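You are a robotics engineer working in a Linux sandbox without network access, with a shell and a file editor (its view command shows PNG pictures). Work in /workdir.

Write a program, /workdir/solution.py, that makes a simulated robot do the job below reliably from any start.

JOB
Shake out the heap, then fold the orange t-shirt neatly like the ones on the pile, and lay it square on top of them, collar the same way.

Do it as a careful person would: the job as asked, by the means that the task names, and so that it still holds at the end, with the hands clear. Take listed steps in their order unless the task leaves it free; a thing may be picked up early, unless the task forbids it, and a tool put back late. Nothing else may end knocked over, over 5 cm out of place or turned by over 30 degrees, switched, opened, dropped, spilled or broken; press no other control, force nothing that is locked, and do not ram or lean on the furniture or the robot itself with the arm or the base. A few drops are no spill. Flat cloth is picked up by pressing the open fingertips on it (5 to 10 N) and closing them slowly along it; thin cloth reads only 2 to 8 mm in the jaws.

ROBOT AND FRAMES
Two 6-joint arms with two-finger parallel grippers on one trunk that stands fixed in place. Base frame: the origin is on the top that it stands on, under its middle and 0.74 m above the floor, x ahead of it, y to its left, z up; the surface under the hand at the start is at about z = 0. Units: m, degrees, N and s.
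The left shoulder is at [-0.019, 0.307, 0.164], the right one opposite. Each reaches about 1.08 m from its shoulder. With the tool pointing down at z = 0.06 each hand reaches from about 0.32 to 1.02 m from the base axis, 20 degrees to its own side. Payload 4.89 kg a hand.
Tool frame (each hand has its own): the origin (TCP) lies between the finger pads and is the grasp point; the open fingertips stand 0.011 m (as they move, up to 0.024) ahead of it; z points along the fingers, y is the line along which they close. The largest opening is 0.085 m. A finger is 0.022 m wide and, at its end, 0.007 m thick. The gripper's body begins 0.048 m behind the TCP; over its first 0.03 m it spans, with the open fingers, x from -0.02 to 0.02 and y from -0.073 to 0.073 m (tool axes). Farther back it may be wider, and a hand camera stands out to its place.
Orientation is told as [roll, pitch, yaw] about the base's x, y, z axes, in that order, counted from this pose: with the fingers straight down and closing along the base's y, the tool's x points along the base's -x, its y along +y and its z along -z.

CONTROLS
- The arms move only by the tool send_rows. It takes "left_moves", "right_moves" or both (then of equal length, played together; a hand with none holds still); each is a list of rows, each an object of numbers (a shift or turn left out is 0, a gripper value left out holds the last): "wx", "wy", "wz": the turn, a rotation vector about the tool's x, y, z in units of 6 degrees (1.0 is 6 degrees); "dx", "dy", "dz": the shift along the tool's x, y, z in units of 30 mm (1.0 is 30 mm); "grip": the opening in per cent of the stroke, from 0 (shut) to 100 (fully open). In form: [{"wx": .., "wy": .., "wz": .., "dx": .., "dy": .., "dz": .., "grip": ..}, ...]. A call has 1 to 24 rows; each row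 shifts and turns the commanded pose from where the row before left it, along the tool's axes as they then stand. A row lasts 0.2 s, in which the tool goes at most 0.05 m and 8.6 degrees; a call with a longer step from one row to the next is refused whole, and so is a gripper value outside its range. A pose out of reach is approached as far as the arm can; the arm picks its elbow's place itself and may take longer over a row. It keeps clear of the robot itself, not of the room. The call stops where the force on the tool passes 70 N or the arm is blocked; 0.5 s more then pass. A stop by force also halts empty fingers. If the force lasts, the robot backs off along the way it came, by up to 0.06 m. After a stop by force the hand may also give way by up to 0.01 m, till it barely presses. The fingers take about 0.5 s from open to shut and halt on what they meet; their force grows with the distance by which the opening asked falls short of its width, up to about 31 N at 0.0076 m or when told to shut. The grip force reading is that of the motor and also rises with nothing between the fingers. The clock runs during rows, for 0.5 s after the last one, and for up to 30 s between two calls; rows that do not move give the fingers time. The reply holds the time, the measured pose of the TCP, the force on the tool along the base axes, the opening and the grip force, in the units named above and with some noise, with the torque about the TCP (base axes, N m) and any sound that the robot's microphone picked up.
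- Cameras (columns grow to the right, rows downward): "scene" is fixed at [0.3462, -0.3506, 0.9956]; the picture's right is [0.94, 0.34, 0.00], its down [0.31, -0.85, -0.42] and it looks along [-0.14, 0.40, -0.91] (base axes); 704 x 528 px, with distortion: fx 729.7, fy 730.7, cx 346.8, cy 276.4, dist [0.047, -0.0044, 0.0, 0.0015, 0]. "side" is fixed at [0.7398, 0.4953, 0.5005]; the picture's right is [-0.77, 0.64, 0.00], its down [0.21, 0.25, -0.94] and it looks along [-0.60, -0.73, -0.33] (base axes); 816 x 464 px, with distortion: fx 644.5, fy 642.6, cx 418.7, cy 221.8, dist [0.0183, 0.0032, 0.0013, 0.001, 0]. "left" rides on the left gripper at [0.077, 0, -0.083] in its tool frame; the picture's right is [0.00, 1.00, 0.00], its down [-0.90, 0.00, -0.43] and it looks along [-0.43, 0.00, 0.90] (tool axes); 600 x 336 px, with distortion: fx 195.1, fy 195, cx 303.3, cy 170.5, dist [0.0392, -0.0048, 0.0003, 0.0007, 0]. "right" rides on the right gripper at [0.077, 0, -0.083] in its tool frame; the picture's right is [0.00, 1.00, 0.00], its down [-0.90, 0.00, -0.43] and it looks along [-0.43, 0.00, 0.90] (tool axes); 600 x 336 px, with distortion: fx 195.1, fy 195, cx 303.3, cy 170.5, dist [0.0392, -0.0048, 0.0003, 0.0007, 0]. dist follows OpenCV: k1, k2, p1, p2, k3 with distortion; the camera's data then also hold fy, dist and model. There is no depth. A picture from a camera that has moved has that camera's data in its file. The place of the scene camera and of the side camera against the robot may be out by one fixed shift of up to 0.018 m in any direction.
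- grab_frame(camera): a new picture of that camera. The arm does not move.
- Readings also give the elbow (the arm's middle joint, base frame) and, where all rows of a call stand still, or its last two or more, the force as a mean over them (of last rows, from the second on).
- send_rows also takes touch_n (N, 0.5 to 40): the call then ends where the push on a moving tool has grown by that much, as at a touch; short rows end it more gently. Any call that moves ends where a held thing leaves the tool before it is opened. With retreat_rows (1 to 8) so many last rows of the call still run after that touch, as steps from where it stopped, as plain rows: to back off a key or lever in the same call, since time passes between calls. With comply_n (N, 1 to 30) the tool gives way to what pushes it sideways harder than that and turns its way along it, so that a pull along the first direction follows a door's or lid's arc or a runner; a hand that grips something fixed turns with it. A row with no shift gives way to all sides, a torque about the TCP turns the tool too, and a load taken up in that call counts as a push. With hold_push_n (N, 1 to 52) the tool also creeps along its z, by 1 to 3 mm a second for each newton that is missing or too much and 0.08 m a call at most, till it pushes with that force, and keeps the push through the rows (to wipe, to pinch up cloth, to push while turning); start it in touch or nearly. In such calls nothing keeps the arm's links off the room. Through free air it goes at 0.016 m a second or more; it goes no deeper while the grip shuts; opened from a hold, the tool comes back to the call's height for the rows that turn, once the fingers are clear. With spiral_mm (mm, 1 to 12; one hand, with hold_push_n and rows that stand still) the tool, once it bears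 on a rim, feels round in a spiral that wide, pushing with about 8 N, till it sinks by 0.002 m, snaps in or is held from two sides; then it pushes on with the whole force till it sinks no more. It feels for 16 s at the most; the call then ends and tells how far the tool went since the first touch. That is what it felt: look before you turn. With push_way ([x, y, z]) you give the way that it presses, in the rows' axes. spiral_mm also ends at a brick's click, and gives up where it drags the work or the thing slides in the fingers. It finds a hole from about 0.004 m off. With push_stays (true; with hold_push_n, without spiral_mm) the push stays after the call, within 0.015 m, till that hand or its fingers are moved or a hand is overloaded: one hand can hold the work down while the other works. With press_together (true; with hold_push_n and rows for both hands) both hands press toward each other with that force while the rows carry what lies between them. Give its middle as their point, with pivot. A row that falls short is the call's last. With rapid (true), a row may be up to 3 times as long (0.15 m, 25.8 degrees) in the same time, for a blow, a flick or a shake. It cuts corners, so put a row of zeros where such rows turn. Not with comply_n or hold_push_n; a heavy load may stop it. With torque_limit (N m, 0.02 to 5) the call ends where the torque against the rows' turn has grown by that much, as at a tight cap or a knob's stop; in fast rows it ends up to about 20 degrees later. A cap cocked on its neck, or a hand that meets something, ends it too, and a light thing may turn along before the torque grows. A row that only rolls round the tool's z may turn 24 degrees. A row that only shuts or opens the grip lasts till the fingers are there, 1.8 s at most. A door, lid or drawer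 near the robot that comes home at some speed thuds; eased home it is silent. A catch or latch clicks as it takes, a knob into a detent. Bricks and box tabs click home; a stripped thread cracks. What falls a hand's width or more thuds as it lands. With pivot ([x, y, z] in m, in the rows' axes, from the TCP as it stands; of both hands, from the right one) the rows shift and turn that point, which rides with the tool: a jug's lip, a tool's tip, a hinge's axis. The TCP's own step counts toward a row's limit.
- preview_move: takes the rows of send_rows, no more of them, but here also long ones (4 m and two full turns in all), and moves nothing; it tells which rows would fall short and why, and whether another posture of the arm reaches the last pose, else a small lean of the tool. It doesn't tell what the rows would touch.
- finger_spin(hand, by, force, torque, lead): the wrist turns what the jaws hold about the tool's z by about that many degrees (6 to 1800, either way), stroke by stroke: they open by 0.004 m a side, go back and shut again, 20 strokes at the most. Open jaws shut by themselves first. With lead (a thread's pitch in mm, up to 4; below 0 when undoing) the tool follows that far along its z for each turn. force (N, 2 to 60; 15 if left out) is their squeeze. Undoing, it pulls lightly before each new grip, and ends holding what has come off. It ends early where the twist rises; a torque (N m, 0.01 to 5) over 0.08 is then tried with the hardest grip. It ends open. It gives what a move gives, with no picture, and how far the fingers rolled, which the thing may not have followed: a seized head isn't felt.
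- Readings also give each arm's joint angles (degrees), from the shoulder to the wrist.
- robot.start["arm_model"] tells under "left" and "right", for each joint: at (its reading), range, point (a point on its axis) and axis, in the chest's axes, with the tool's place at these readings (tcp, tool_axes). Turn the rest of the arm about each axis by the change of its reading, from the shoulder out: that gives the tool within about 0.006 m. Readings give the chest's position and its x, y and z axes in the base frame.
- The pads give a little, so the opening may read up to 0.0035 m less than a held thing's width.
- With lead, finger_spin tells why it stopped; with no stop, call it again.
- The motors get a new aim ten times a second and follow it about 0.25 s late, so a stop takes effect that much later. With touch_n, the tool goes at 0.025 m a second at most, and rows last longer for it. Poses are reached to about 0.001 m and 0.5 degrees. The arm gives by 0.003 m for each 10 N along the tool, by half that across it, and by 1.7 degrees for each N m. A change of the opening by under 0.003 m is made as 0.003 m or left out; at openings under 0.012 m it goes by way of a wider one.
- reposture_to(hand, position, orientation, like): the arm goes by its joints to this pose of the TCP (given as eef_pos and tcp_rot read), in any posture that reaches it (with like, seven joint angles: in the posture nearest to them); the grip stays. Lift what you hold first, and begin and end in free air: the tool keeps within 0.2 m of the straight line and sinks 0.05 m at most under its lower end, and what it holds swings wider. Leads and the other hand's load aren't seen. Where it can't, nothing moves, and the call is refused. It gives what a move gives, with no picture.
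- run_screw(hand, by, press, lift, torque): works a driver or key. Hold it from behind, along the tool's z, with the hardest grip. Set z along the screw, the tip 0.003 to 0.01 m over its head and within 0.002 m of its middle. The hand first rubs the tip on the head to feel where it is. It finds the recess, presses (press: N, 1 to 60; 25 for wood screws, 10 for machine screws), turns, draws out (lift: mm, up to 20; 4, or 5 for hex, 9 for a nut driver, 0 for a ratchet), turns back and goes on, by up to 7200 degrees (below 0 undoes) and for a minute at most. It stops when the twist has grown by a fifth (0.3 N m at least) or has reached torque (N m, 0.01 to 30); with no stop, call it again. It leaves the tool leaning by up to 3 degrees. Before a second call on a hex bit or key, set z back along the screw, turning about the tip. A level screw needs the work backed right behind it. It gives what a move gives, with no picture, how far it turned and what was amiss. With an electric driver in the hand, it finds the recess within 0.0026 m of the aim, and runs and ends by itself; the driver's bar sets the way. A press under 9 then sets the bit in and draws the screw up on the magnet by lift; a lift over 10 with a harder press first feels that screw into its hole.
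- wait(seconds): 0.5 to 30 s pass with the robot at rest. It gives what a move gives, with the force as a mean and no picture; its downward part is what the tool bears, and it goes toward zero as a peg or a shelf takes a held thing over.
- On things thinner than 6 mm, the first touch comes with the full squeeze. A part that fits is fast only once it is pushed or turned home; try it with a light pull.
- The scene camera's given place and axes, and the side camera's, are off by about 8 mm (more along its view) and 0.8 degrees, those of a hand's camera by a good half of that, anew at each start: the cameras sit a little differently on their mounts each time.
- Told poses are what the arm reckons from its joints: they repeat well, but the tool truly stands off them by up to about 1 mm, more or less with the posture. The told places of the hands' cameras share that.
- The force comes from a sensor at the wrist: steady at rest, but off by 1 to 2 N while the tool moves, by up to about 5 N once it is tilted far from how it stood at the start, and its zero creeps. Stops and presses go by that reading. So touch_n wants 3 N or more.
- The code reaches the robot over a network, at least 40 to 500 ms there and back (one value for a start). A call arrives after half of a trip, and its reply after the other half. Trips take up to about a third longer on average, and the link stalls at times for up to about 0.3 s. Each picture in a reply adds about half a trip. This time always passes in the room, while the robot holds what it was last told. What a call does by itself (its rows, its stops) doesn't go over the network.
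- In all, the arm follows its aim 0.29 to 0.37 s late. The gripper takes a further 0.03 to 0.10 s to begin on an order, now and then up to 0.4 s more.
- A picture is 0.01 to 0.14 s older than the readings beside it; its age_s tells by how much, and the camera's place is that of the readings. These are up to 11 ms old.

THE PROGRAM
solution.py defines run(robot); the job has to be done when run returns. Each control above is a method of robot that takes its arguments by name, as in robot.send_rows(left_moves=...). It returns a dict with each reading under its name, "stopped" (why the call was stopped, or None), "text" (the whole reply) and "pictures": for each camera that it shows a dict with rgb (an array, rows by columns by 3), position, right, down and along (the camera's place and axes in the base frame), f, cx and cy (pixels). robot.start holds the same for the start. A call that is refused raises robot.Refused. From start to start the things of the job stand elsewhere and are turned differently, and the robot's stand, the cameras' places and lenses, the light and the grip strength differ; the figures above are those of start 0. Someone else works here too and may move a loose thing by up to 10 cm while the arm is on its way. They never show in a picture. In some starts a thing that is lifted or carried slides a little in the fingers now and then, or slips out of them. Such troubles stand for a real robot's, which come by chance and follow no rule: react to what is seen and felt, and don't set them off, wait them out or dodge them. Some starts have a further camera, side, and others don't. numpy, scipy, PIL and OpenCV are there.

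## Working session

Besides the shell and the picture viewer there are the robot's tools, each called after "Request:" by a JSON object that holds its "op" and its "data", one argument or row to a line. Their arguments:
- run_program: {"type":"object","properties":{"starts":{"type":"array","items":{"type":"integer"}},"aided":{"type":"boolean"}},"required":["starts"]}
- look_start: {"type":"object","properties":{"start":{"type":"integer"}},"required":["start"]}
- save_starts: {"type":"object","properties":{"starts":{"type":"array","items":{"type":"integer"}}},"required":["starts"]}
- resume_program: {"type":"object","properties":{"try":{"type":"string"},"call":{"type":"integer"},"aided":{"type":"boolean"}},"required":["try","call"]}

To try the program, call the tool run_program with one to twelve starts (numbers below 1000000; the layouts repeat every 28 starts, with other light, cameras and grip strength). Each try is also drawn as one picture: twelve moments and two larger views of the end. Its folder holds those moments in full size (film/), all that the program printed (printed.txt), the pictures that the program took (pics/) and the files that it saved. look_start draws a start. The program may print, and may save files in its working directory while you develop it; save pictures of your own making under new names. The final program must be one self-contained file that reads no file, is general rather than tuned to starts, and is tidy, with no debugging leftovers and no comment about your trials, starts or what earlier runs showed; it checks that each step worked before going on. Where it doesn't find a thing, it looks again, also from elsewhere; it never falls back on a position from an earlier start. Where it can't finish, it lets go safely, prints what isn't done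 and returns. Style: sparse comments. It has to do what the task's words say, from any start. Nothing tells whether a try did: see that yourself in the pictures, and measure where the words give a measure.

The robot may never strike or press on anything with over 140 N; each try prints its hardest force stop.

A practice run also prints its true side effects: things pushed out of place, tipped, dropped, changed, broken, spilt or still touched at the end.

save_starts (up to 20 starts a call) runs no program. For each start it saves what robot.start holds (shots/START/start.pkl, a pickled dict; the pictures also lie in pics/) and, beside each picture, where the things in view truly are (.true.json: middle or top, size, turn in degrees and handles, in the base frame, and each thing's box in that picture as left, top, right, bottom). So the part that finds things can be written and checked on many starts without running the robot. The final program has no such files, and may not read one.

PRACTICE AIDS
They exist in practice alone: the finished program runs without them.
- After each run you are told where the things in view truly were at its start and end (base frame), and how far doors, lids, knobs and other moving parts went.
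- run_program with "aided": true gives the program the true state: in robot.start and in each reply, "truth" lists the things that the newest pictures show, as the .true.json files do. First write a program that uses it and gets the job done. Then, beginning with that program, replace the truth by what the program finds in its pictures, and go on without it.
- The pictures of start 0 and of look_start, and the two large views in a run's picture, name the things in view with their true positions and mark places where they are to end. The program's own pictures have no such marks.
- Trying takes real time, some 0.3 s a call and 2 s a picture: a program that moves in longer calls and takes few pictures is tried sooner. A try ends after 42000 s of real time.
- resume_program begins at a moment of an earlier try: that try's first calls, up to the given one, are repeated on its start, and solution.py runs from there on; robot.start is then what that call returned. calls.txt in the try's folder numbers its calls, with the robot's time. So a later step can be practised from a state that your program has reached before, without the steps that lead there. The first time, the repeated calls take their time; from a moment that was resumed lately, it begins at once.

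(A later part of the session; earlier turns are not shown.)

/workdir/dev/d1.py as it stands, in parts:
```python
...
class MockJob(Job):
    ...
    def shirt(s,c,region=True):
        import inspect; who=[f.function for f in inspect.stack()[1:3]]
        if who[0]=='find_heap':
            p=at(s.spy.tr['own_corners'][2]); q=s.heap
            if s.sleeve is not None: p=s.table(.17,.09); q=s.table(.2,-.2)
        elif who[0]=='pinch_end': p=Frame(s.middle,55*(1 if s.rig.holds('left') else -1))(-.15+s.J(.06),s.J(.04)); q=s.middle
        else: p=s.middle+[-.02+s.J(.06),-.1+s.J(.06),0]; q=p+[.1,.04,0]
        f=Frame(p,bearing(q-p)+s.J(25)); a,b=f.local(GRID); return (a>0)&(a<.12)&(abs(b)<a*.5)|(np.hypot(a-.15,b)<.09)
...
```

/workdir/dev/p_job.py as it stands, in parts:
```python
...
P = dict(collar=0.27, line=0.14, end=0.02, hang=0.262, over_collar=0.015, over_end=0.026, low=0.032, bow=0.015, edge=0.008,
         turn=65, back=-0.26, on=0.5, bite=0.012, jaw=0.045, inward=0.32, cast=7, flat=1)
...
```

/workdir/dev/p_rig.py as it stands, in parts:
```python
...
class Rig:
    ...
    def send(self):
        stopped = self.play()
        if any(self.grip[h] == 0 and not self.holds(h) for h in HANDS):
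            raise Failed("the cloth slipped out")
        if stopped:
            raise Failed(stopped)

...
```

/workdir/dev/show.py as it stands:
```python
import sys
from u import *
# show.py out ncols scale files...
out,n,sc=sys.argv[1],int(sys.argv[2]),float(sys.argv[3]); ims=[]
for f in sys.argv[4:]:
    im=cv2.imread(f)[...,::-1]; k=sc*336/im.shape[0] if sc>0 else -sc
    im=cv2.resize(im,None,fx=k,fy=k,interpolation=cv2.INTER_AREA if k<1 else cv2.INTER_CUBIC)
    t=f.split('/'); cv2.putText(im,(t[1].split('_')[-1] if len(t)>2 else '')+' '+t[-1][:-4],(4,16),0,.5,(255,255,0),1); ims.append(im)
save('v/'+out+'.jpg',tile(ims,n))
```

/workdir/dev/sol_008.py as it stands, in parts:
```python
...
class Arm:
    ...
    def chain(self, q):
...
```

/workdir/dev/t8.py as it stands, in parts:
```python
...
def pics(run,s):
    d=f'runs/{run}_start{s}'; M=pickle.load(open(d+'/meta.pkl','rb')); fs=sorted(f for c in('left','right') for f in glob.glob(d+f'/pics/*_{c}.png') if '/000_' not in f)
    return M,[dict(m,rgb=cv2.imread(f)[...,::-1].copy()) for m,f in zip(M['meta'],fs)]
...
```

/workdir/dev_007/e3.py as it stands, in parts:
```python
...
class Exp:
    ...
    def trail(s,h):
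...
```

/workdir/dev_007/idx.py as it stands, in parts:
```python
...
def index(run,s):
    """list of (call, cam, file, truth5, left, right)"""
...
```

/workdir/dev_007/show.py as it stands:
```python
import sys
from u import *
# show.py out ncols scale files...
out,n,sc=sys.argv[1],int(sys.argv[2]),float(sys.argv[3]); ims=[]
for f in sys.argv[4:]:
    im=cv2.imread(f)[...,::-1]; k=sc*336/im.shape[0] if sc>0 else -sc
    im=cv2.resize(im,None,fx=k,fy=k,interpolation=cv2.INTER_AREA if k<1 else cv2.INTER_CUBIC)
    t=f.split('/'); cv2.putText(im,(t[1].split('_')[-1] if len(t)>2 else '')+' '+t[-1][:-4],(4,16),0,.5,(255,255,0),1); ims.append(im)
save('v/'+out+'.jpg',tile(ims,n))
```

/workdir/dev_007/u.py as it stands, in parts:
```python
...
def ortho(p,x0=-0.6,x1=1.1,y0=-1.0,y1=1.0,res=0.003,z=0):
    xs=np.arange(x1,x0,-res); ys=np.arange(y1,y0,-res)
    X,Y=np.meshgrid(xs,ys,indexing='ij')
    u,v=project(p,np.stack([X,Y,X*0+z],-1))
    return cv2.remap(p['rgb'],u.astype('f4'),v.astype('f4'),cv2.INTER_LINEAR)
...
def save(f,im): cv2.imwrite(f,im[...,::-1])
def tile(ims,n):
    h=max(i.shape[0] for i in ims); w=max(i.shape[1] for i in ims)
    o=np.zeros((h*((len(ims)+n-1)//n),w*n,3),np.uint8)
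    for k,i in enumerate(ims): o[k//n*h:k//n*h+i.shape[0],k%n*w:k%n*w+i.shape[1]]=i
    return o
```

Request:
{"op": "run_program", "data": {
  "starts": [0,3,4,8,10,15,18,19,20,22,23,25],
  "aided": true
}}

```text
start 0: the program ran to its end; ended at 372 s after 158 calls; force stops 0; side effects: visitor tee is still touched; picture: runs/008_start0/film.png
truly, at the start (base frame, m): orange t-shirt middle [0.22, -0.123, 0.044], its own corners (two of the hem, then the upper outer ends) [[0.28, -0.051, 0.004], [0.225, -0.144, 0.002], [0.188, 0.022, 0.012], [0.311, -0.116, 0.001]], the middle of its top edge [0.12, -0.178, 0.005], 12% lying open; folded orange t-shirt middle [0.578, -0.368, 0.029], turned -49.0 degrees; folded orange t-shirt middle [0.583, -0.366, 0.009], turned -52.0 degrees
truly, at the end (base frame, m): orange t-shirt middle [0.526, -0.135, 0.174], its own corners (two of the hem, then the upper outer ends) [[0.527, 0.259, 0.325], [0.5, 0.048, 0.002], [0.507, -0.378, 0.088], [0.51, -0.127, 0.001]], the middle of its top edge [0.571, -0.358, 0.21], 15% lying open; folded orange t-shirt middle [0.578, -0.368, 0.029], turned -49.0 degrees; folded orange t-shirt middle [0.583, -0.366, 0.009], turned -52.0 degrees
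0 t=371 spread@28: the shirt is not in view ['spread:1028', 'lower_end:1011', 'shirt:857']; halve@78: the shirt does not lie with its print up ['halve:1116', 'read_flat:1087']; spread@126: the shirt did not open out ['spread:1040']; spread@155: the shirt is not in view ['spread:1028', 'lower_end:1011', 'shirt:857']; FAILED RuntimeError('enough')

start 3: the program ran to its end; ended at 260 s after 96 calls; force stops 0; side effects: visitor tee is still touched; picture: runs/008_start3/film.png
truly, at the start (base frame, m): orange t-shirt middle [0.22, -0.052, 0.044], its own corners (two of the hem, then the upper outer ends) [[0.28, 0.02, 0.004], [0.225, -0.073, 0.002], [0.188, 0.093, 0.012], [0.311, -0.046, 0.001]], the middle of its top edge [0.12, -0.108, 0.005], 12% lying open; folded orange t-shirt middle [0.565, -0.341, 0.029], turned -45.0 degrees; folded orange t-shirt middle [0.567, -0.335, 0.009], turned -47.0 degrees
truly, at the end (base frame, m): orange t-shirt middle [0.625, 0.42, -0.093], its own corners (two of the hem, then the upper outer ends) [[0.607, 0.481, -0.358], [0.582, 0.481, -0.087], [0.549, 0.405, 0.0], [0.687, 0.446, -0.416]], the middle of its top edge [0.576, 0.312, -0.16], 7% lying open
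3 t=258 stack@68: the half fold did not come out flat and square ['stack:1147', 'read_half:1141']; take_tip@79: the shirt is not in view ['take_tip:998', 'again:830', 'pinch_end:995']; take_tip@86: the shirt is not in view ['take_tip:998', 'again:830', 'pinch_end:995']; take_tip@93: the shirt is not in view ['take_tip:998', 'again:830', 'pinch_end:995']; FAILED RuntimeError('enough')

start 4: the program ran to its end; ended at 7 s after 9 calls; force stops 0; side effects: none; picture: runs/008_start4/film.png
truly, at the start (base frame, m): orange t-shirt middle [0.194, 0.149, 0.044], its own corners (two of the hem, then the upper outer ends) [[0.122, 0.21, 0.004], [0.215, 0.155, 0.002], [0.048, 0.117, 0.012], [0.187, 0.24, 0.001]], the middle of its top edge [0.249, 0.049, 0.005], 12% lying open; folded orange t-shirt middle [0.441, 0.491, 0.029], turned 67.0 degrees; folded orange t-shirt middle [0.442, 0.491, 0.009], turned 64.0 degrees
truly, at the end (base frame, m): orange t-shirt middle [0.194, 0.149, 0.044], its own corners (two of the hem, then the upper outer ends) [[0.122, 0.21, 0.004], [0.215, 0.155, 0.002], [0.048, 0.117, 0.012], [0.187, 0.24, 0.001]], the middle of its top edge [0.249, 0.049, 0.005], 12% lying open
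4 t=5 survey@6: pose out of reach ['survey:882', 'gauge:898', 'view:677']; FAILED Failed('pose out of reach')

start 8: the program ran to its end; ended at 557 s after 205 calls; force stops 0; side effects: none; picture: runs/008_start8/film.png
truly, at the start (base frame, m): orange t-shirt middle [0.22, -0.123, 0.044], its own corners (two of the hem, then the upper outer ends) [[0.28, -0.051, 0.004], [0.225, -0.144, 0.002], [0.188, 0.022, 0.012], [0.311, -0.116, 0.001]], the middle of its top edge [0.12, -0.178, 0.005], 12% lying open; folded orange t-shirt middle [0.588, -0.411, 0.029], turned -42.0 degrees; folded orange t-shirt middle [0.586, -0.403, 0.009], turned -44.0 degrees
truly, at the end (base frame, m): orange t-shirt middle [0.567, -0.425, 0.053], its own corners (two of the hem, then the upper outer ends) [[0.64, -0.274, 0.041], [0.68, -0.363, 0.041], [0.562, -0.397, 0.04], [0.641, -0.414, 0.052]], the middle of its top edge [0.677, -0.293, 0.041], 28% lying open; folded orange t-shirt middle [0.588, -0.411, 0.029], turned -42.0 degrees; folded orange t-shirt middle [0.586, -0.403, 0.009], turned -44.0 degrees
8 t=555 halve@43: the shirt does not lie with its print up ['halve:1116', 'read_flat:1087']; spread@88: the shirt did not open out ['spread:1040']; halve@133: the shirt does not lie with its print up ['halve:1116', 'read_flat:1087']; ok

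start 10: the program ran to its end; ended at 200 s after 77 calls; force stops 0; side effects: none; picture: runs/008_start10/film.png
truly, at the start (base frame, m): orange t-shirt middle [0.22, -0.052, 0.044], its own corners (two of the hem, then the upper outer ends) [[0.28, 0.02, 0.004], [0.225, -0.073, 0.002], [0.188, 0.093, 0.012], [0.311, -0.046, 0.001]], the middle of its top edge [0.12, -0.108, 0.005], 12% lying open; folded orange t-shirt middle [0.55, -0.34, 0.029], turned -47.0 degrees; folded orange t-shirt middle [0.552, -0.336, 0.009], turned -49.0 degrees
truly, at the end (base frame, m): orange t-shirt middle [0.526, -0.357, 0.051], its own corners (two of the hem, then the upper outer ends) [[0.619, -0.225, 0.041], [0.657, -0.31, 0.041], [0.536, -0.323, 0.04], [0.602, -0.355, 0.052]], the middle of its top edge [0.65, -0.232, 0.041], 29% lying open; folded orange t-shirt middle [0.55, -0.34, 0.029], turned -47.0 degrees; folded orange t-shirt middle [0.552, -0.336, 0.009], turned -49.0 degrees
10 t=198 ok

start 15: the program ran to its end; ended at 211 s after 79 calls; force stops 0; side effects: none; picture: runs/008_start15/film.png
truly, at the start (base frame, m): orange t-shirt middle [0.22, -0.052, 0.044], its own corners (two of the hem, then the upper outer ends) [[0.28, 0.02, 0.004], [0.225, -0.073, 0.002], [0.188, 0.093, 0.012], [0.311, -0.046, 0.001]], the middle of its top edge [0.12, -0.108, 0.005], 12% lying open; folded orange t-shirt middle [0.573, -0.236, 0.029], turned -52.0 degrees; folded orange t-shirt middle [0.576, -0.233, 0.009], turned -55.0 degrees
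truly, at the end (base frame, m): orange t-shirt middle [0.553, -0.246, 0.051], its own corners (two of the hem, then the upper outer ends) [[0.662, -0.131, 0.041], [0.704, -0.199, 0.041], [0.563, -0.204, 0.04], [0.618, -0.255, 0.052]], the middle of its top edge [0.686, -0.131, 0.044], 29% lying open; folded orange t-shirt middle [0.573, -0.236, 0.029], turned -52.0 degrees; folded orange t-shirt middle [0.576, -0.233, 0.009], turned -55.0 degrees
15 t=208 ok

start 18: the program ran to its end; ended at 361 s after 149 calls; force stops 0; side effects: none; picture: runs/008_start18/film.png
truly, at the start (base frame, m): orange t-shirt middle [0.22, -0.123, 0.044], its own corners (two of the hem, then the upper outer ends) [[0.28, -0.051, 0.004], [0.225, -0.144, 0.002], [0.188, 0.022, 0.012], [0.311, -0.116, 0.001]], the middle of its top edge [0.12, -0.178, 0.005], 12% lying open; folded orange t-shirt middle [0.587, -0.366, 0.029], turned -24.0 degrees; folded orange t-shirt middle [0.587, -0.367, 0.009], turned -26.0 degrees
truly, at the end (base frame, m): orange t-shirt middle [0.342, 0.05, -0.013], its own corners (two of the hem, then the upper outer ends) [[0.364, 0.334, -0.186], [0.66, 0.016, -0.163], [0.416, -0.225, 0.001], [0.089, 0.121, 0.005]], the middle of its top edge [0.315, 0.062, 0.002], 50% lying open
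18 t=357 spread@57: the shirt is not in view ['spread:1028', 'lower_end:1011', 'shirt:857']; halve@107: the shirt does not lie with its print up ['halve:1116', 'read_flat:1087']; halve@142: the shirt does not lie with its print up ['halve:1116', 'read_flat:1087']; get_hold@146: no way round ['get_hold:976', 'again:830', 'take_heap:946']; FAILED RuntimeError('enough')

start 19: the program ran to its end; ended at 156 s after 66 calls; force stops 0; side effects: none; picture: runs/008_start19/film.png
truly, at the start (base frame, m): orange t-shirt middle [0.22, -0.123, 0.044], its own corners (two of the hem, then the upper outer ends) [[0.28, -0.051, 0.004], [0.225, -0.144, 0.002], [0.188, 0.022, 0.012], [0.311, -0.116, 0.001]], the middle of its top edge [0.12, -0.178, 0.005], 12% lying open; folded orange t-shirt middle [0.571, -0.303, 0.029], turned -42.0 degrees; folded orange t-shirt middle [0.569, -0.296, 0.009], turned -45.0 degrees
truly, at the end (base frame, m): orange t-shirt middle [0.335, 0.036, -0.007], its own corners (two of the hem, then the upper outer ends) [[0.65, 0.026, -0.158], [0.325, 0.348, -0.153], [0.057, 0.148, 0.001], [0.372, -0.255, 0.007]], the middle of its top edge [0.332, 0.025, 0.002], 50% lying open
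19 t=152 halve@43: the shirt does not lie with its print up ['halve:1116', 'read_flat:1087']; get_hold@47: no way round ['get_hold:976', 'again:830', 'take_heap:946']; get_hold@55: no way round ['get_hold:976', 'again:830', 'take_heap:946']; get_hold@63: no way round ['get_hold:976', 'again:830', 'take_heap:946']; FAILED RuntimeError('enough')

start 20: the program ran to its end; ended at 497 s after 203 calls; force stops 0; side effects: visitor tee is still touched; picture: runs/008_start20/film.png
truly, at the start (base frame, m): orange t-shirt middle [0.22, -0.123, 0.044], its own corners (two of the hem, then the upper outer ends) [[0.28, -0.051, 0.004], [0.225, -0.144, 0.002], [0.188, 0.022, 0.012], [0.311, -0.116, 0.001]], the middle of its top edge [0.12, -0.178, 0.005], 12% lying open; folded orange t-shirt middle [0.58, -0.344, 0.029], turned -32.0 degrees; folded orange t-shirt middle [0.574, -0.336, 0.009], turned -35.0 degrees
truly, at the end (base frame, m): orange t-shirt middle [0.529, -0.058, 0.176], its own corners (two of the hem, then the upper outer ends) [[0.518, 0.014, 0.002], [0.524, 0.283, 0.293], [0.439, 0.054, 0.001], [0.525, -0.353, 0.307]], the middle of its top edge [0.511, -0.282, 0.087], 18% lying open; folded orange t-shirt middle [0.58, -0.344, 0.029], turned -32.0 degrees; folded orange t-shirt middle [0.574, -0.336, 0.009], turned -35.0 degrees
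20 t=495 halve@60: the shirt does not lie with its print up ['halve:1116', 'read_flat:1087']; halve@112: the shirt does not lie with its print up ['halve:1116', 'read_flat:1087']; spread@158: the shirt did not open out ['spread:1040']; spread@200: the shirt is not in view ['spread:1028', 'lower_end:1011', 'shirt:857']; FAILED RuntimeError('enough')

start 22: the program ran to its end; ended at 441 s after 193 calls; force stops 0; side effects: visitor tee is still touched; picture: runs/008_start22/film.png
truly, at the start (base frame, m): orange t-shirt middle [0.22, -0.123, 0.044], its own corners (two of the hem, then the upper outer ends) [[0.28, -0.051, 0.004], [0.225, -0.144, 0.002], [0.188, 0.022, 0.012], [0.311, -0.116, 0.001]], the middle of its top edge [0.12, -0.178, 0.005], 12% lying open; folded orange t-shirt middle [0.575, -0.382, 0.029], turned -51.0 degrees; folded orange t-shirt middle [0.579, -0.379, 0.009], turned -54.0 degrees
truly, at the end (base frame, m): orange t-shirt middle [0.529, -0.027, 0.184], its own corners (two of the hem, then the upper outer ends) [[0.473, 0.032, 0.002], [0.527, 0.252, 0.31], [0.575, 0.194, 0.157], [0.528, -0.319, 0.285]], the middle of its top edge [0.491, -0.11, 0.16], 17% lying open; folded orange t-shirt middle [0.575, -0.382, 0.029], turned -51.0 degrees; folded orange t-shirt middle [0.579, -0.379, 0.009], turned -54.0 degrees
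22 t=440 halve@45: the shirt does not lie with its print up ['halve:1116', 'read_flat:1087']; halve@96: the shirt does not lie with its print up ['halve:1116', 'read_flat:1087']; spread@144: the shirt is not in view ['spread:1028', 'lower_end:1011', 'shirt:857']; spread@190: the shirt is not in view ['spread:1028', 'lower_end:1011', 'shirt:857']; FAILED RuntimeError('enough')

start 23: the program ran to its end; ended at 446 s after 166 calls; force stops 0; side effects: none; picture: runs/008_start23/film.png
truly, at the start (base frame, m): orange t-shirt middle [0.22, -0.123, 0.044], its own corners (two of the hem, then the upper outer ends) [[0.28, -0.051, 0.004], [0.225, -0.144, 0.002], [0.188, 0.022, 0.012], [0.311, -0.116, 0.001]], the middle of its top edge [0.12, -0.178, 0.005], 12% lying open; folded orange t-shirt middle [0.574, -0.291, 0.029], turned -50.0 degrees; folded orange t-shirt middle [0.579, -0.289, 0.009], turned -52.0 degrees
truly, at the end (base frame, m): orange t-shirt middle [0.319, 0.06, -0.008], its own corners (two of the hem, then the upper outer ends) [[0.352, 0.339, -0.177], [0.597, 0.089, -0.134], [0.357, -0.193, 0.001], [0.03, 0.084, 0.002]], the middle of its top edge [0.307, 0.069, 0.002], 49% lying open
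23 t=441 spread@61: the shirt is not in view ['spread:1028', 'lower_end:1011', 'shirt:857']; halve@110: the shirt does not lie with its print up ['halve:1116', 'read_flat:1087']; halve@159: the shirt does not lie with its print up ['halve:1116', 'read_flat:1087']; get_hold@163: no way round ['get_hold:976', 'again:830', 'take_heap:946']; FAILED RuntimeError('enough')

start 25: the program ran to its end; ended at 497 s after 204 calls; force stops 0; side effects: visitor tee is still touched; picture: runs/008_start25/film.png
truly, at the start (base frame, m): orange t-shirt middle [0.22, -0.123, 0.044], its own corners (two of the hem, then the upper outer ends) [[0.28, -0.051, 0.004], [0.225, -0.144, 0.002], [0.188, 0.022, 0.012], [0.311, -0.116, 0.001]], the middle of its top edge [0.12, -0.178, 0.005], 12% lying open; folded orange t-shirt middle [0.521, -0.393, 0.029], turned -37.0 degrees; folded orange t-shirt middle [0.515, -0.383, 0.009], turned -40.0 degrees
truly, at the end (base frame, m): orange t-shirt middle [0.519, -0.061, 0.159], its own corners (two of the hem, then the upper outer ends) [[0.502, 0.271, 0.299], [0.483, -0.01, 0.025], [0.527, -0.297, 0.294], [0.404, 0.002, 0.002]], the middle of its top edge [0.505, -0.056, 0.182], 14% lying open; folded orange t-shirt middle [0.518, -0.396, 0.029], turned -36.0 degrees; folded orange t-shirt middle [0.515, -0.383, 0.009], turned -40.0 degrees
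25 t=494 spread@58: the shirt is not in view ['spread:1028', 'lower_end:1011', 'shirt:857']; spread@106: the shirt did not open out ['spread:1040']; halve@154: the shirt does not lie with its print up ['halve:1116', 'read_flat:1087']; spread@201: the shirt is not in view ['spread:1028', 'lower_end:1011', 'shirt:857']; FAILED RuntimeError('enough')
```

```bash
cd /workdir
cat > dev/chain.py <<'E'
import sys,pickle,numpy as np,re
# chain.py run starts: which corner each hand holds at every picture of spread/take_tip/read_flat
for s in sys.argv[2].split(','):
    d=f'runs/{sys.argv[1]}_start{s}'; out=[]; pos=None; stage=''
    for l in open(d+'/log.txt'):
        m=re.search(r'\|l (\S+) (\S+) (\S+) \S+ o(\S+) \|r (\S+) (\S+) (\S+) \S+ o(\S+)',l)
        if m: pos=np.array(m.groups(),float).reshape(2,4); n=l.split()[0]
        if l.startswith('=='): stage=l.split()[1]
        if l.startswith('!!'): out.append('!!'+l.split(':')[1][:28])
        if l.startswith(('flat','half','check')): out.append(l[:9])
        if l.startswith('      T') and pos is not None:
            C=np.array(eval(l[8:l.index(']]')+2])); t=''
            for p in pos:
                if p[3]<12:
                    e=np.linalg.norm(C-p[:3]+[0,0,.02],axis=1); o=np.argsort(e); t+='+'.join('%s%d'%(('H0','H1','S2','S3')[k],100*e[k]) for k in o[:2] if k==o[0] or e[k]<.13).replace('H0','h').replace('H1','H').replace('S2','S').replace('S3','s')
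                else: t+='-'
                t+='/'
            t=f'{stage[:6]}[{t[:-1]}]'
            if t[-5:]!='[-/-]' and (not out or out[-1].split('@')[0]!=t): out.append(t+'@'+n)
    print(s,' '.join(out)); print()
E
python3 dev/chain.py 008 0,3,8,10,15,18,19,20,22,23,25
```

```text
0 take_t[S2/-]@17 spread[S2/h1+s5]@26 !! the shirt is not in view [' spread[S2/h1+s5]@26 take_t[S2/-]@35 spread[S2/h1]@45 spread[S2/-]@50 spread[S2/s1]@60 lay_fl[H2/h2]@71 !! the shirt does not lie with take_t[-/S7]@88 spread[h2/S6]@97 spread[h2/-]@102 spread[h2/s0]@111 spread[h2/-]@116 spread[h2/S19]@124 !! the shirt did not open out  spread[h2/S19]@124 take_t[-/S18]@133 spread[h2/S20]@140 spread[h2/-]@145 spread[h2/S22]@153 spread[h2/S23]@153 !! the shirt is not in view [' spread[h2/S22]@153

3 take_t[S1/-]@17 spread[S1/h0]@25 spread[S1/-]@30 spread[S1/s1]@40 lay_fl[H3/h2]@51 flat 0.21 half 0.19 !! the half fold did not come  take_t[S21/-]@78 !! the shirt is not in view [' take_t[S21/-]@78 !! the shirt is not in view [' take_t[S21/-]@85 !! the shirt is not in view [' take_t[S21/-]@92

8 take_t[S1/-]@17 spread[S1/s0]@25 lay_fl[H2/h2]@36 !! the shirt does not lie with take_t[-/S1]@53 spread[h1/S1]@61 spread[h1/-]@66 spread[h1/s]@73 spread[h1/-]@78 spread[h1/S2]@86 !! the shirt did not open out  spread[h1/S2]@86 take_t[-/S2]@95 spread[h0/S2]@103 spread[-/S2]@108 spread[s1/S2]@115 lay_fl[h3/H2]@126 !! the shirt does not lie with take_t[-/s4]@143 spread[H0/s3]@151 spread[-/s3]@156 spread[S0/s3]@166 lay_fl[H1/h3]@177 flat 0.14 half 0.18 check 0.2

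10 take_t[S1/-]@17 spread[S1/h0]@24 spread[S1/-]@29 spread[S1/s1]@38 lay_fl[H2/h2]@49 flat 0.21 half 0.21 check 0.2

15 take_t[S0/-]@17 spread[S1/h1]@24 spread[S1/-]@29 spread[S0/s1]@39 lay_fl[H3/h3]@51 flat 0.2  half 0.2  check 0.2

18 take_t[S1/-]@17 spread[S1/h1]@26 spread[S1/-]@31 spread[S1/s1]@41 spread[S1/-]@46 spread[S1/h1]@55 !! the shirt is not in view [' spread[S1/h1]@55 take_t[S1/-]@64 spread[S1/h0]@74 spread[S1/-]@79 spread[S1/s1]@89 lay_fl[H2/h2]@100 !! the shirt does not lie with take_t[-/S1]@117 spread[s0/S2]@124 lay_fl[h1/H2]@135 !! the shirt does not lie with !! no way round ['get_hold

19 take_t[S1/-]@17 spread[S1/s1]@25 lay_fl[H2/h3]@36 !! the shirt does not lie with !! no way round ['get_hold !! no way round ['get_hold !! no way round ['get_hold

20 take_t[S1/-]@17 spread[S1/h1]@27 spread[S1/-]@32 spread[S1/s1]@42 lay_fl[H1/h1]@53 !! the shirt does not lie with take_t[-/s]@70 spread[h1/S4]@80 spread[-/S4]@85 spread[s1/S4]@94 lay_fl[h0/H2]@105 !! the shirt does not lie with take_t[-/s2]@122 spread[H1/s2]@130 spread[H1/-]@135 spread[H1/s5]@142 spread[H1/s6]@142 spread[H1/-]@147 spread[H1/s0]@156 !! the shirt did not open out  spread[H1/s0]@156 take_t[-/s0]@165 spread[H1/s0]@172 spread[H1/-]@177 spread[H1/s3]@185 spread[H1/-]@190 spread[H1/s2]@198 !! the shirt is not in view [' spread[H1/s2]@198

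22 take_t[S1/-]@17 spread[S1/s1]@27 lay_fl[H2/h3]@38 !! the shirt does not lie with take_t[-/S0]@55 spread[h4/S0]@63 spread[-/S1]@68 spread[s0/S0]@78 lay_fl[h2/H2]@89 !! the shirt does not lie with take_t[-/s2]@106 spread[H3/s2]@114 spread[-/s2]@119 spread[S1/s2]@128 spread[-/s2]@133 spread[H10/s2]@142 !! the shirt is not in view [' spread[H10/s2]@142 take_t[-/s2]@151 spread[H0/s2]@160 spread[-/s2]@165 spread[S1/s2]@175 spread[-/s2]@180 spread[H1/s2]@188 !! the shirt is not in view [' spread[H1/s2]@188

23 take_t[S1/-]@17 spread[S1/h1]@28 spread[S2/-]@33 spread[S2/s1]@44 spread[S2/-]@49 spread[S2/h1]@59 !! the shirt is not in view [' spread[S2/h1]@59 take_t[S1/-]@68 spread[S2/h2]@77 spread[S2/-]@82 spread[S2/s1]@92 lay_fl[H1/h3]@103 !! the shirt does not lie with take_t[-/S4]@120 spread[h1/S4]@127 spread[-/s]@132 spread[s0/S4]@141 lay_fl[h1/H1]@152 !! the shirt does not lie with !! no way round ['get_hold

25 take_t[S0/-]@17 spread[S0/h1]@27 spread[S0/-]@32 spread[S0/s1]@42 spread[S0/-]@47 spread[S1/h1]@56 spread[S0/h1]@56 !! the shirt is not in view [' spread[S0/h1]@56 take_t[S0/-]@65 spread[S0/h0]@74 spread[S0/-]@79 spread[S0/s0]@89 spread[S0/-]@94 spread[S0/h5]@104 !! the shirt did not open out  spread[S0/h5]@104 take_t[-/h5]@113 spread[S1/h5]@121 spread[S1/-]@126 spread[S1/s0]@136 lay_fl[H3/h2]@147 !! the shirt does not lie with take_t[-/S1]@164 spread[h0/S1]@172 spread[-/S1]@177 spread[s0/S1]@186 spread[-/S1]@191 spread[h3/S1]@199 !! the shirt is not in view [' spread[h3/S1]@199
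```

```bash
cd /workdir; cat > dev/sel.py <<'E'
import sys
from t8 import *
# sel.py out run starts who [max per start] [cols] [res]: top views of the pictures taken by that function
out,run,starts,who=sys.argv[1:5]; mx=int(sys.argv[5]) if len(sys.argv)>5 else 1; cols=int(sys.argv[6]) if len(sys.argv)>6 else 4; res=float(sys.argv[7]) if len(sys.argv)>7 else .002; ims=[]
for s in starts.split(','):
    M,ps=pics(run,s)
    for p in [p for p in ps if who in p['who']][:mx]:
        a=dict(x0=-.1,x1=.75,y0=-.45,y1=.45,res=res); im=ortho(p,z=.005,**a)
        if p['truth']:
            for c,t in zip(p['truth']['own_corners']+[p['truth']['neck']],'hHSsN'):
                q=(int((.45-c[1])/res),int((.75-c[0])/res)); cv2.circle(im,q,2,(0,0,255),-1); cv2.putText(im,t,(q[0]+3,q[1]),0,.5,(0,0,255),1)
        cv2.putText(im,'%s @%d'%(s,p['call']),(6,20),0,.6,(255,0,0),2); ims.append(im)
save('v/'+out+'.jpg',tile(ims,cols))
E
python3 dev/sel.py a 008 0,3,8,10,15,18,19,20,22,23,25 read_flat 1 4
```

```text
(no output)
```

View /workdir/v/a.jpg

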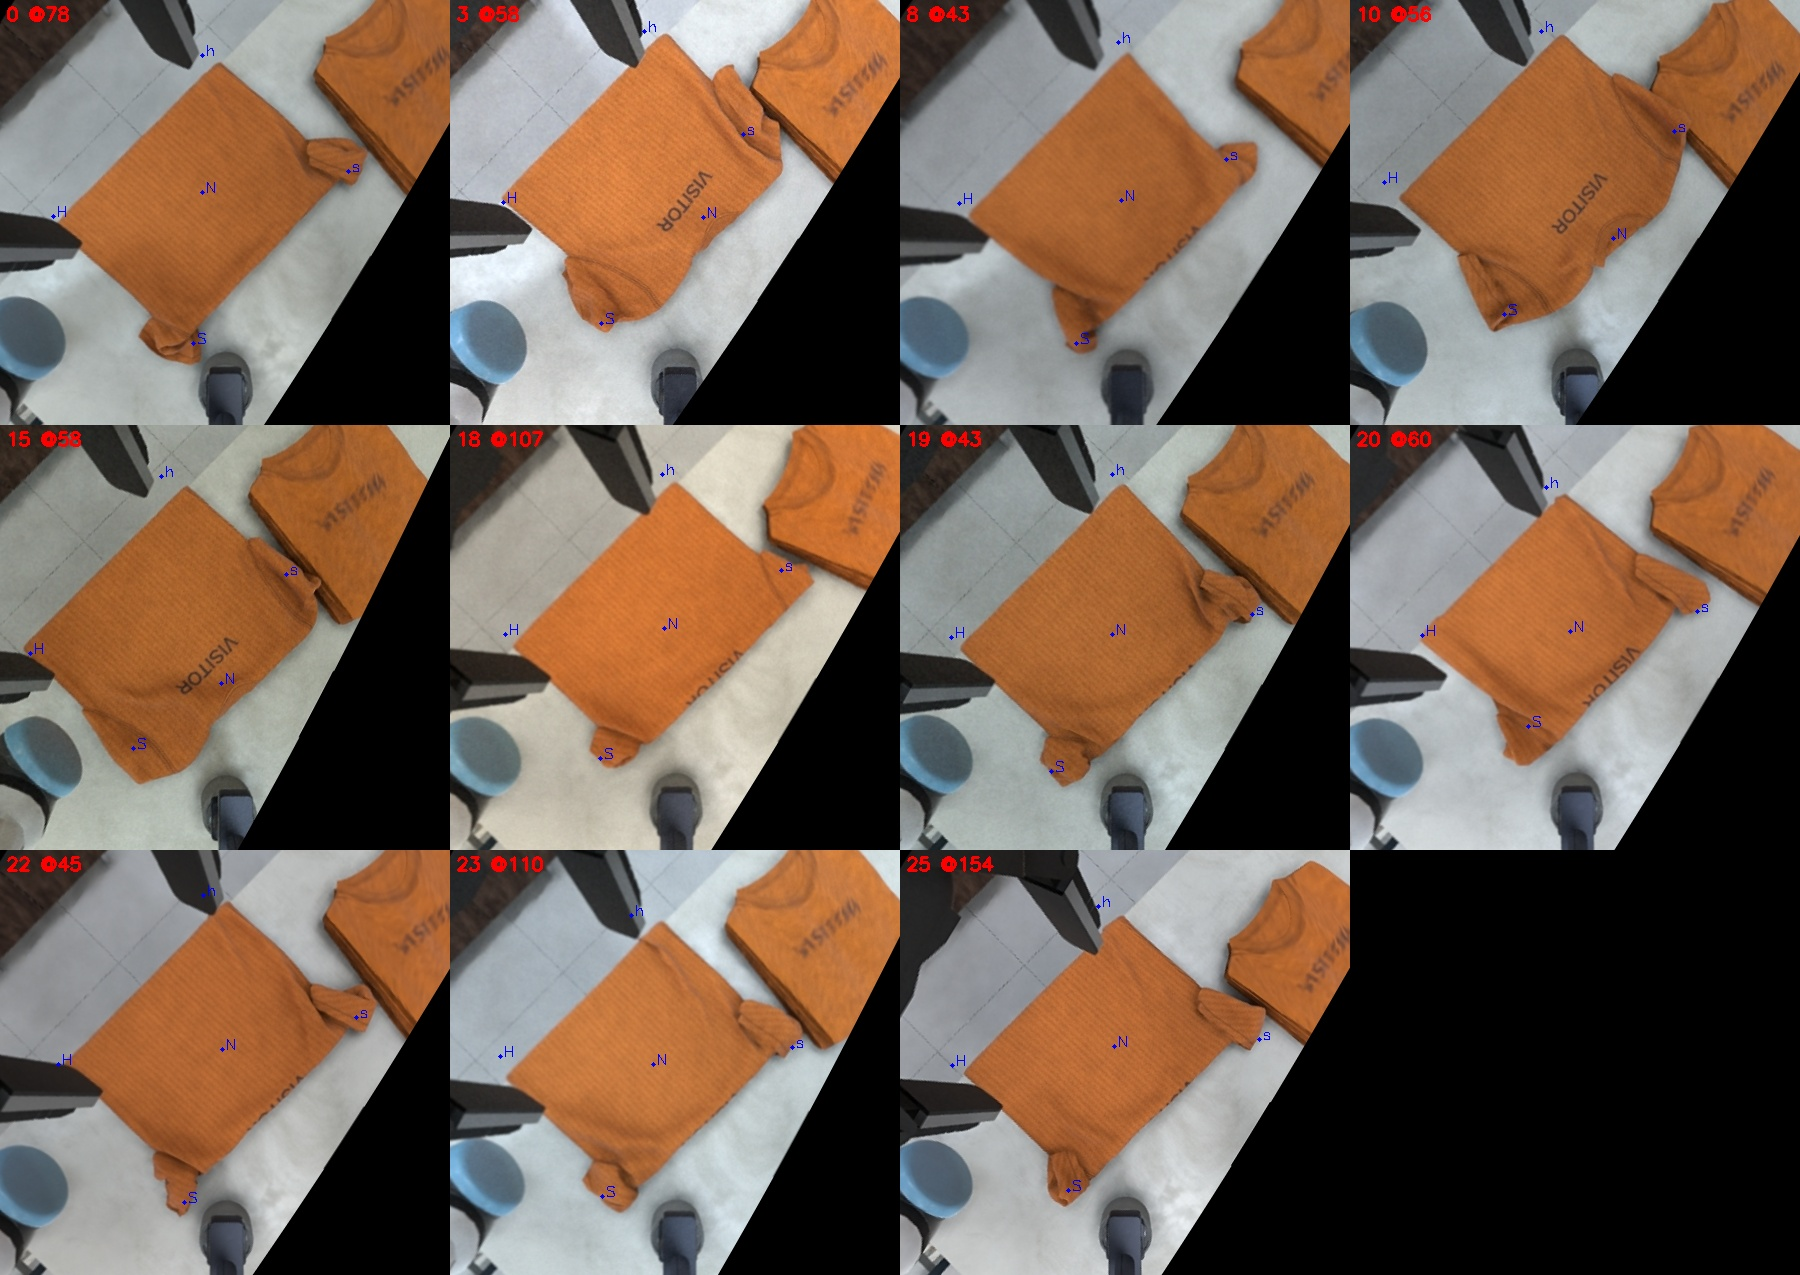

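```bash
cd /workdir; grep -hE "^(flat|half|check|limit)" runs/008_start{3,10,15,8}/log.txt | sed 's/np.float64//g' | cut -c1-220; cat > dev/sel2.py <<'E'
import sys
from t8 import *
# sel2.py out run cols start@call... : merged left/right top views of the picture(s) at and after that call
out,run,cols=sys.argv[1:4]; ims=[]; res=.002
for sc in sys.argv[4:]:
    s,c=sc.split('@'); M,ps=pics(run,s); ps=[p for p in ps if int(c)<p['call']<=int(c)+2]
    a=dict(x0=0,x1=.7,y0=-.45,y1=.45,res=res); o=[ortho(p,z=.005,**a) for p in ps]; im=o[0]
    if len(o)>1:
        w=[(x[...,0].astype(int)-x[...,2])*2-3*np.maximum(90-x.max(2).astype(int),0) for x in o]; dark=[x.max(2)<70 for x in o]
        im=np.where(((w[0]<w[1])&~dark[0]|dark[1])[...,None],o[0],o[1]).copy()
    p=ps[0]
    for c_,t in zip(p['truth']['own_corners']+[p['truth']['neck']],'hHSsN'):
        q=(int((.45-c_[1])/res),int((.7-c_[0])/res)); cv2.circle(im,q,2,(0,0,255),-1); cv2.putText(im,t+'%d'%(100*c_[2]),(q[0]+3,q[1]),0,.5,(0,0,255),1)
    cv2.putText(im,sc,(6,20),0,.6,(255,0,0),2); ims.append(im)
save('v/'+out+'.jpg',tile(ims,int(cols)))
E
python3 dev/sel2.py a 008 4 18@41 23@44 25@42 25@89 22@128 22@175 8@73 0@111 25@186 18@55 20@130 20@142 0@26 10@38 10@24 8@25
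```

```text
flat 0.21 ((0.22710066824229644), (-0.027519561595703422)) 52.3393034723149 {1: ((0.24625), (-0.125)), -1: ((0.21132499999999999), (0.1375))}
half 0.19 ((0.18608695736382846), (0.005753431335113568)) 7.237658171695244 ((0.18850000000000003), (-0.15))
flat 0.21 ((0.2341014196450531), (-0.025773914935522092)) 50.894375467921975 {1: ((0.24356875), (-0.096875)), -1: ((0.23671874999999998), (0.015625))}
half 0.21 ((0.18441147255254858), (-0.0019003277177713942)) 2.0036541669006454 ((0.1855), (-0.05))
limit 6.591949208711867e-17
check 0.21787018 ((-0.00639973900499956), (0.0145773018629214)) 0.3353740454063754 0
flat 0.2 ((0.21538352037065264), (0.004379449787917507)) 45.39106244531485 {1: ((0.23399999999999999), (0.0)), -1: ((0.24412499999999998), (-0.0625))}
half 0.2 ((0.17981656261622292), (-0.005140681508769703)) 1.0368793350049117 ((0.1855), (-0.025))
limit 2.949029909160572e-17
check 0.21082105 ((-0.0038232009851624565), (0.011216088321945114)) 0.5310547141727966 0
flat 0.14 ((0.12056611598856139), (0.01951667481546147)) 43.342216690563994 {1: ((0.23152499999999998), (-0.0125)), -1: ((0.24678636363636364), (-0.0659090909090909))}
half 0.18 ((0.18502604942904616), (-0.006470277942961254)) 1.8731149194247223 ((0.183), (0.0))
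limit 0.027999999999999945
check 0.20020255 ((-0.005045695639910184), (0.0132049061024994)) 0.36908716028269595 0
```

View /workdir/v/a.jpg

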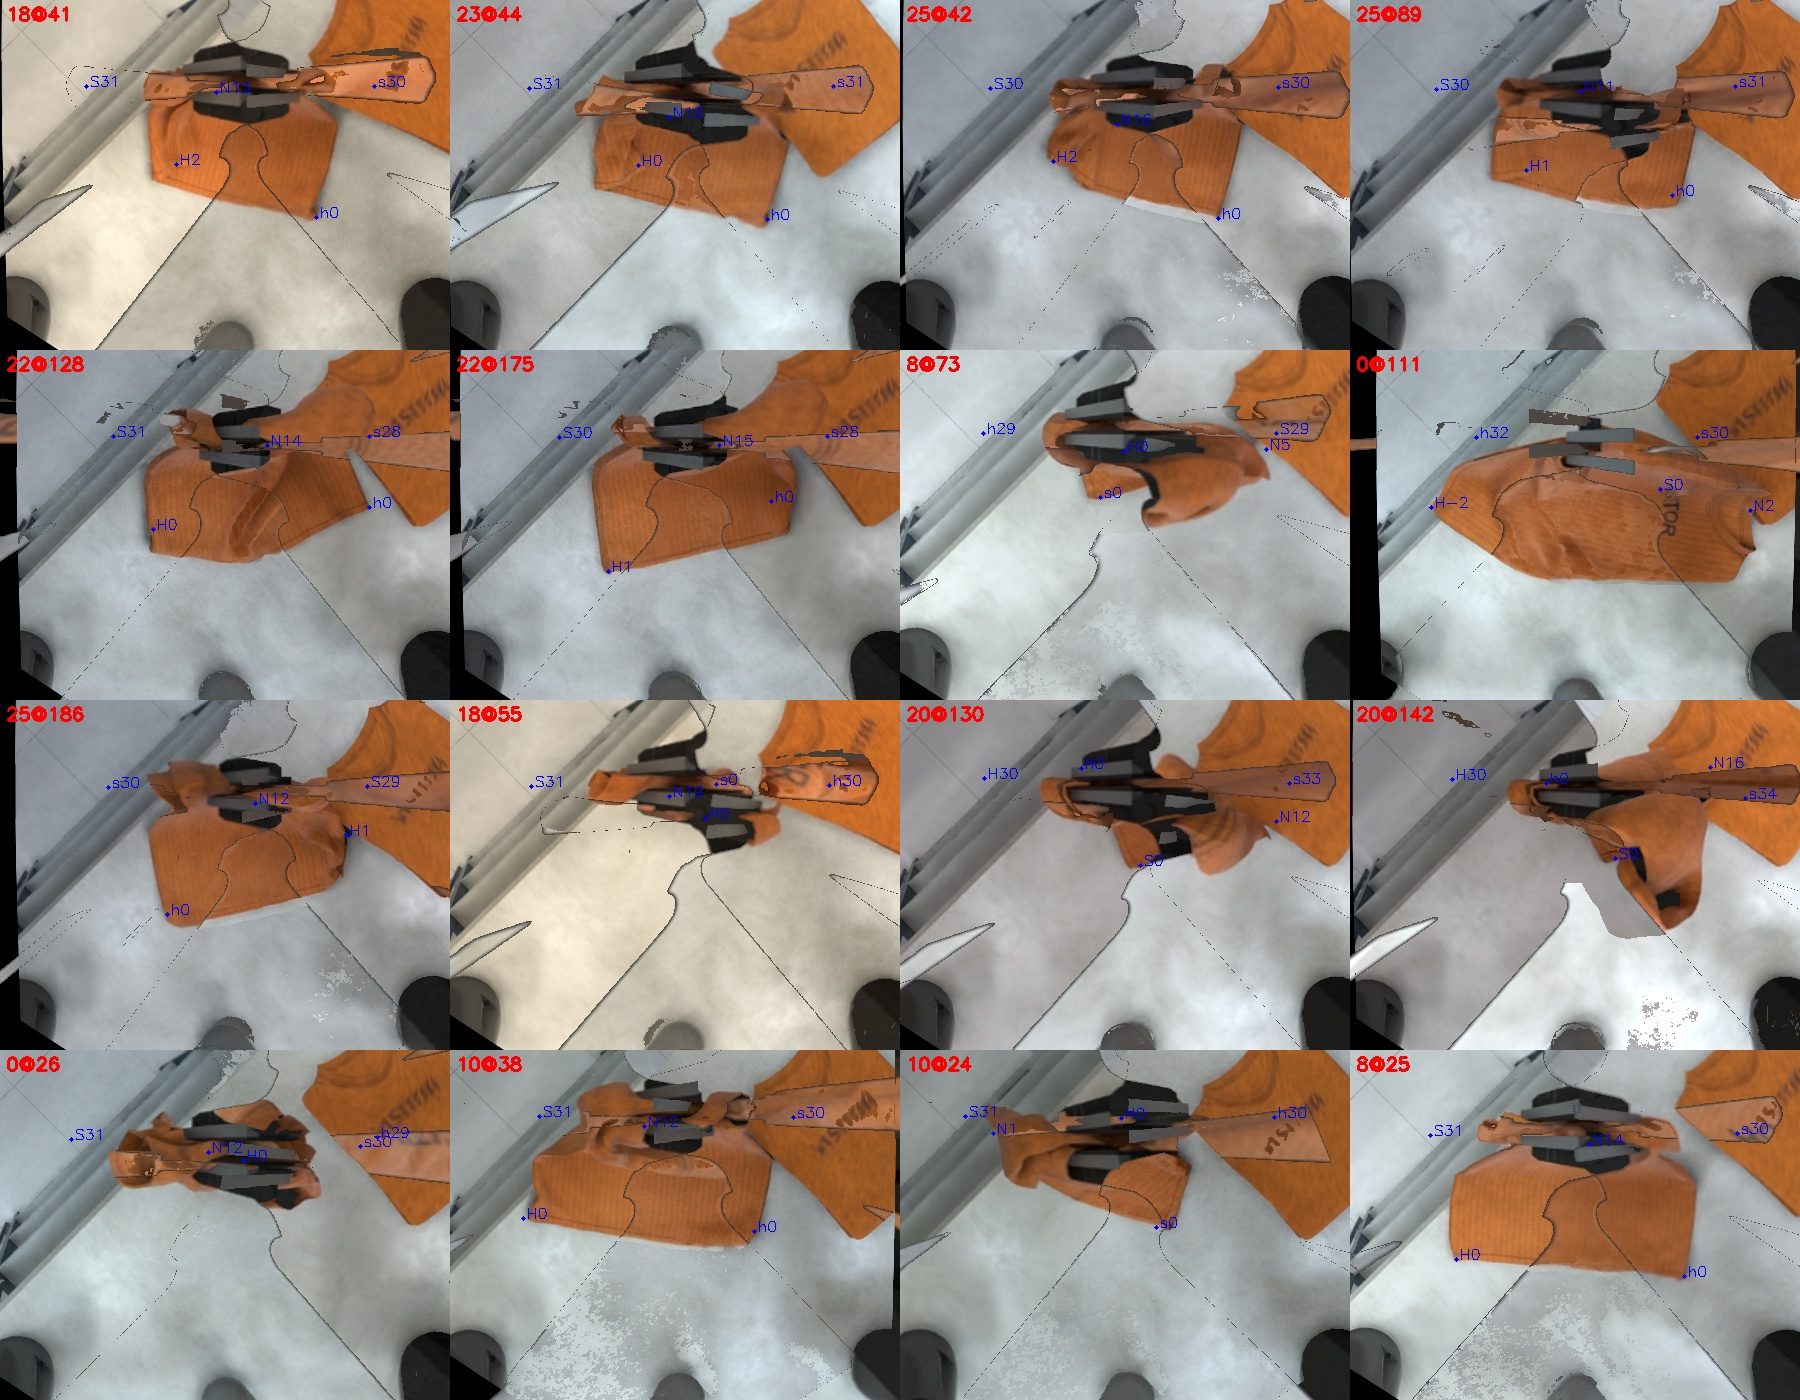

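```bash
cd /workdir
python3 - <<'E'
import re,numpy as np
for s in (8,10,18,22,23,25):
    rows=[];out=[]
    L=open(f'runs/008_start{s}/log.txt').read().split('\n'); stage=''
    for l in L:
        if l.startswith('=='): stage=l.split()[1]
        m=re.search(r'(\d+) send(\d+)( rapid)? t=\S+ r=\S+ +\|l (\S+) (\S+) (\S+) F(\S+) o(\S+) \|r (\S+) (\S+) (\S+) F(\S+) o(\S+)',l)
        if m and stage=='spread':
            g=m.groups()
            if float(g[5])>.58 and (g[1] in('3','4') or not rows): rows.append('%d:%.1f'%(100*(float(g[4])-float(g[9])),(float(g[11].split(',')[1])-float(g[6].split(',')[1]))/2))
            elif rows and float(g[5])<.5: out.append('@%s '%g[0]+' '.join(rows)); rows=[]
    print(s); print('\n'.join(out[:6]))
E
python3 dev/sel.py a 008 3,10,15,8 read_half 1 4; python3 dev/fin.py 008 8,10,15 | cut -c1-330; python3 dev/show.py b 1 -1 v/a.jpg v/fin.jpg
```

```text
8
@25 57:-0.5 60:0.1 64:0.8
@61 58:-0.7 62:0.3 65:1.2
@73 62:0.5 66:1.6
@86 62:0.1 65:0.9 69:3.1
@103 65:0.1 69:0.8 72:2.3
@115 44:-1.1 47:0.1
10
@24 64:1.2 68:2.8
@38 48:0.5 51:0.9 55:0.9 58:2.1
18
@26 56:0.9 59:1.4 63:1.4 66:2.1
@41 48:0.9 51:1.5 55:1.4 58:1.6 62:2.8
@55 53:1.1 57:1.2 60:1.6 64:2.5
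@74 58:0.4 61:1.0 65:1.2 68:1.4 72:2.1
@89 48:0.9 52:0.9 55:1.4 59:1.4 62:2.5
@124 59:0.9 63:2.6
22
@27 54:0.1 57:0.5 61:0.9 64:0.8 67:2.2
@63 65:1.1 68:2.0 72:3.0
@78 51:0.2 54:0.7 58:0.9 61:1.1 64:2.1
@114 57:0.5 60:1.0 64:1.9
@128 45:0.1 48:0.6 52:0.9 55:2.0
@142 46:0.6 50:1.2 53:1.5 57:2.5
23
@28 56:0.2 59:0.9 63:0.9 66:0.7 70:1.2 73:3.1
@44 47:0.9 50:1.4 54:1.6 57:1.1 61:1.9 64:2.2
@59 54:0.6 58:0.8 61:1.1 65:1.3 68:2.5
@77 59:0.8 63:0.9 66:1.9 70:2.5
@92 49:0.6 52:0.7 56:1.5 59:1.5 63:1.9
@127 66:1.1 69:2.4
25
@27 53:0.3 56:1.1 60:0.6 63:1.1 67:1.9
@42 48:0.7 52:1.4 55:1.5 59:1.7 62:2.2
@56 54:0.6 57:1.1 60:1.4 64:1.9
@74 60:0.8 63:1.3 66:1.4 70:2.8
@89 50:0.5 53:0.9 57:0.9 60:1.1 63:2.0
@104 51:0.6 55:0.8 58:1.2 62:1.6 65:2.3
8 corners [[-0.185, 0.139], [-0.16, -0.142], [0.126, -0.143], [0.135, 0.156]] neck [0.147 0.013] top 0.098 open 0.28 own [[0.137, 0.053], [0.097, -0.036], [-0.007, 0.029], [0.033, -0.041]] pile est [-0.002 -0.   ] 0.9 [0.35  0.273] 0.032
10 corners [[-0.178, 0.144], [-0.188, -0.131], [0.128, -0.144], [0.127, 0.155]] neck [0.147 0.011] top 0.087 open 0.29 own [[0.129, 0.037], [0.099, -0.051], [0.001, 0.022], [0.028, -0.046]] pile est [-0.004 -0.001] 0.5 [0.348 0.272] 0.034
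15 corners [[-0.173, -0.142], [0.149, -0.129], [0.145, 0.147], [-0.18, 0.138]] neck [0.154 0.013] top 0.082 open 0.29 own [[0.135, 0.028], [0.126, -0.051], [0.012, 0.031], [0.024, -0.043]] pile est [-0.003 -0.001] -0.8 [0.35  0.273] 0.036
```

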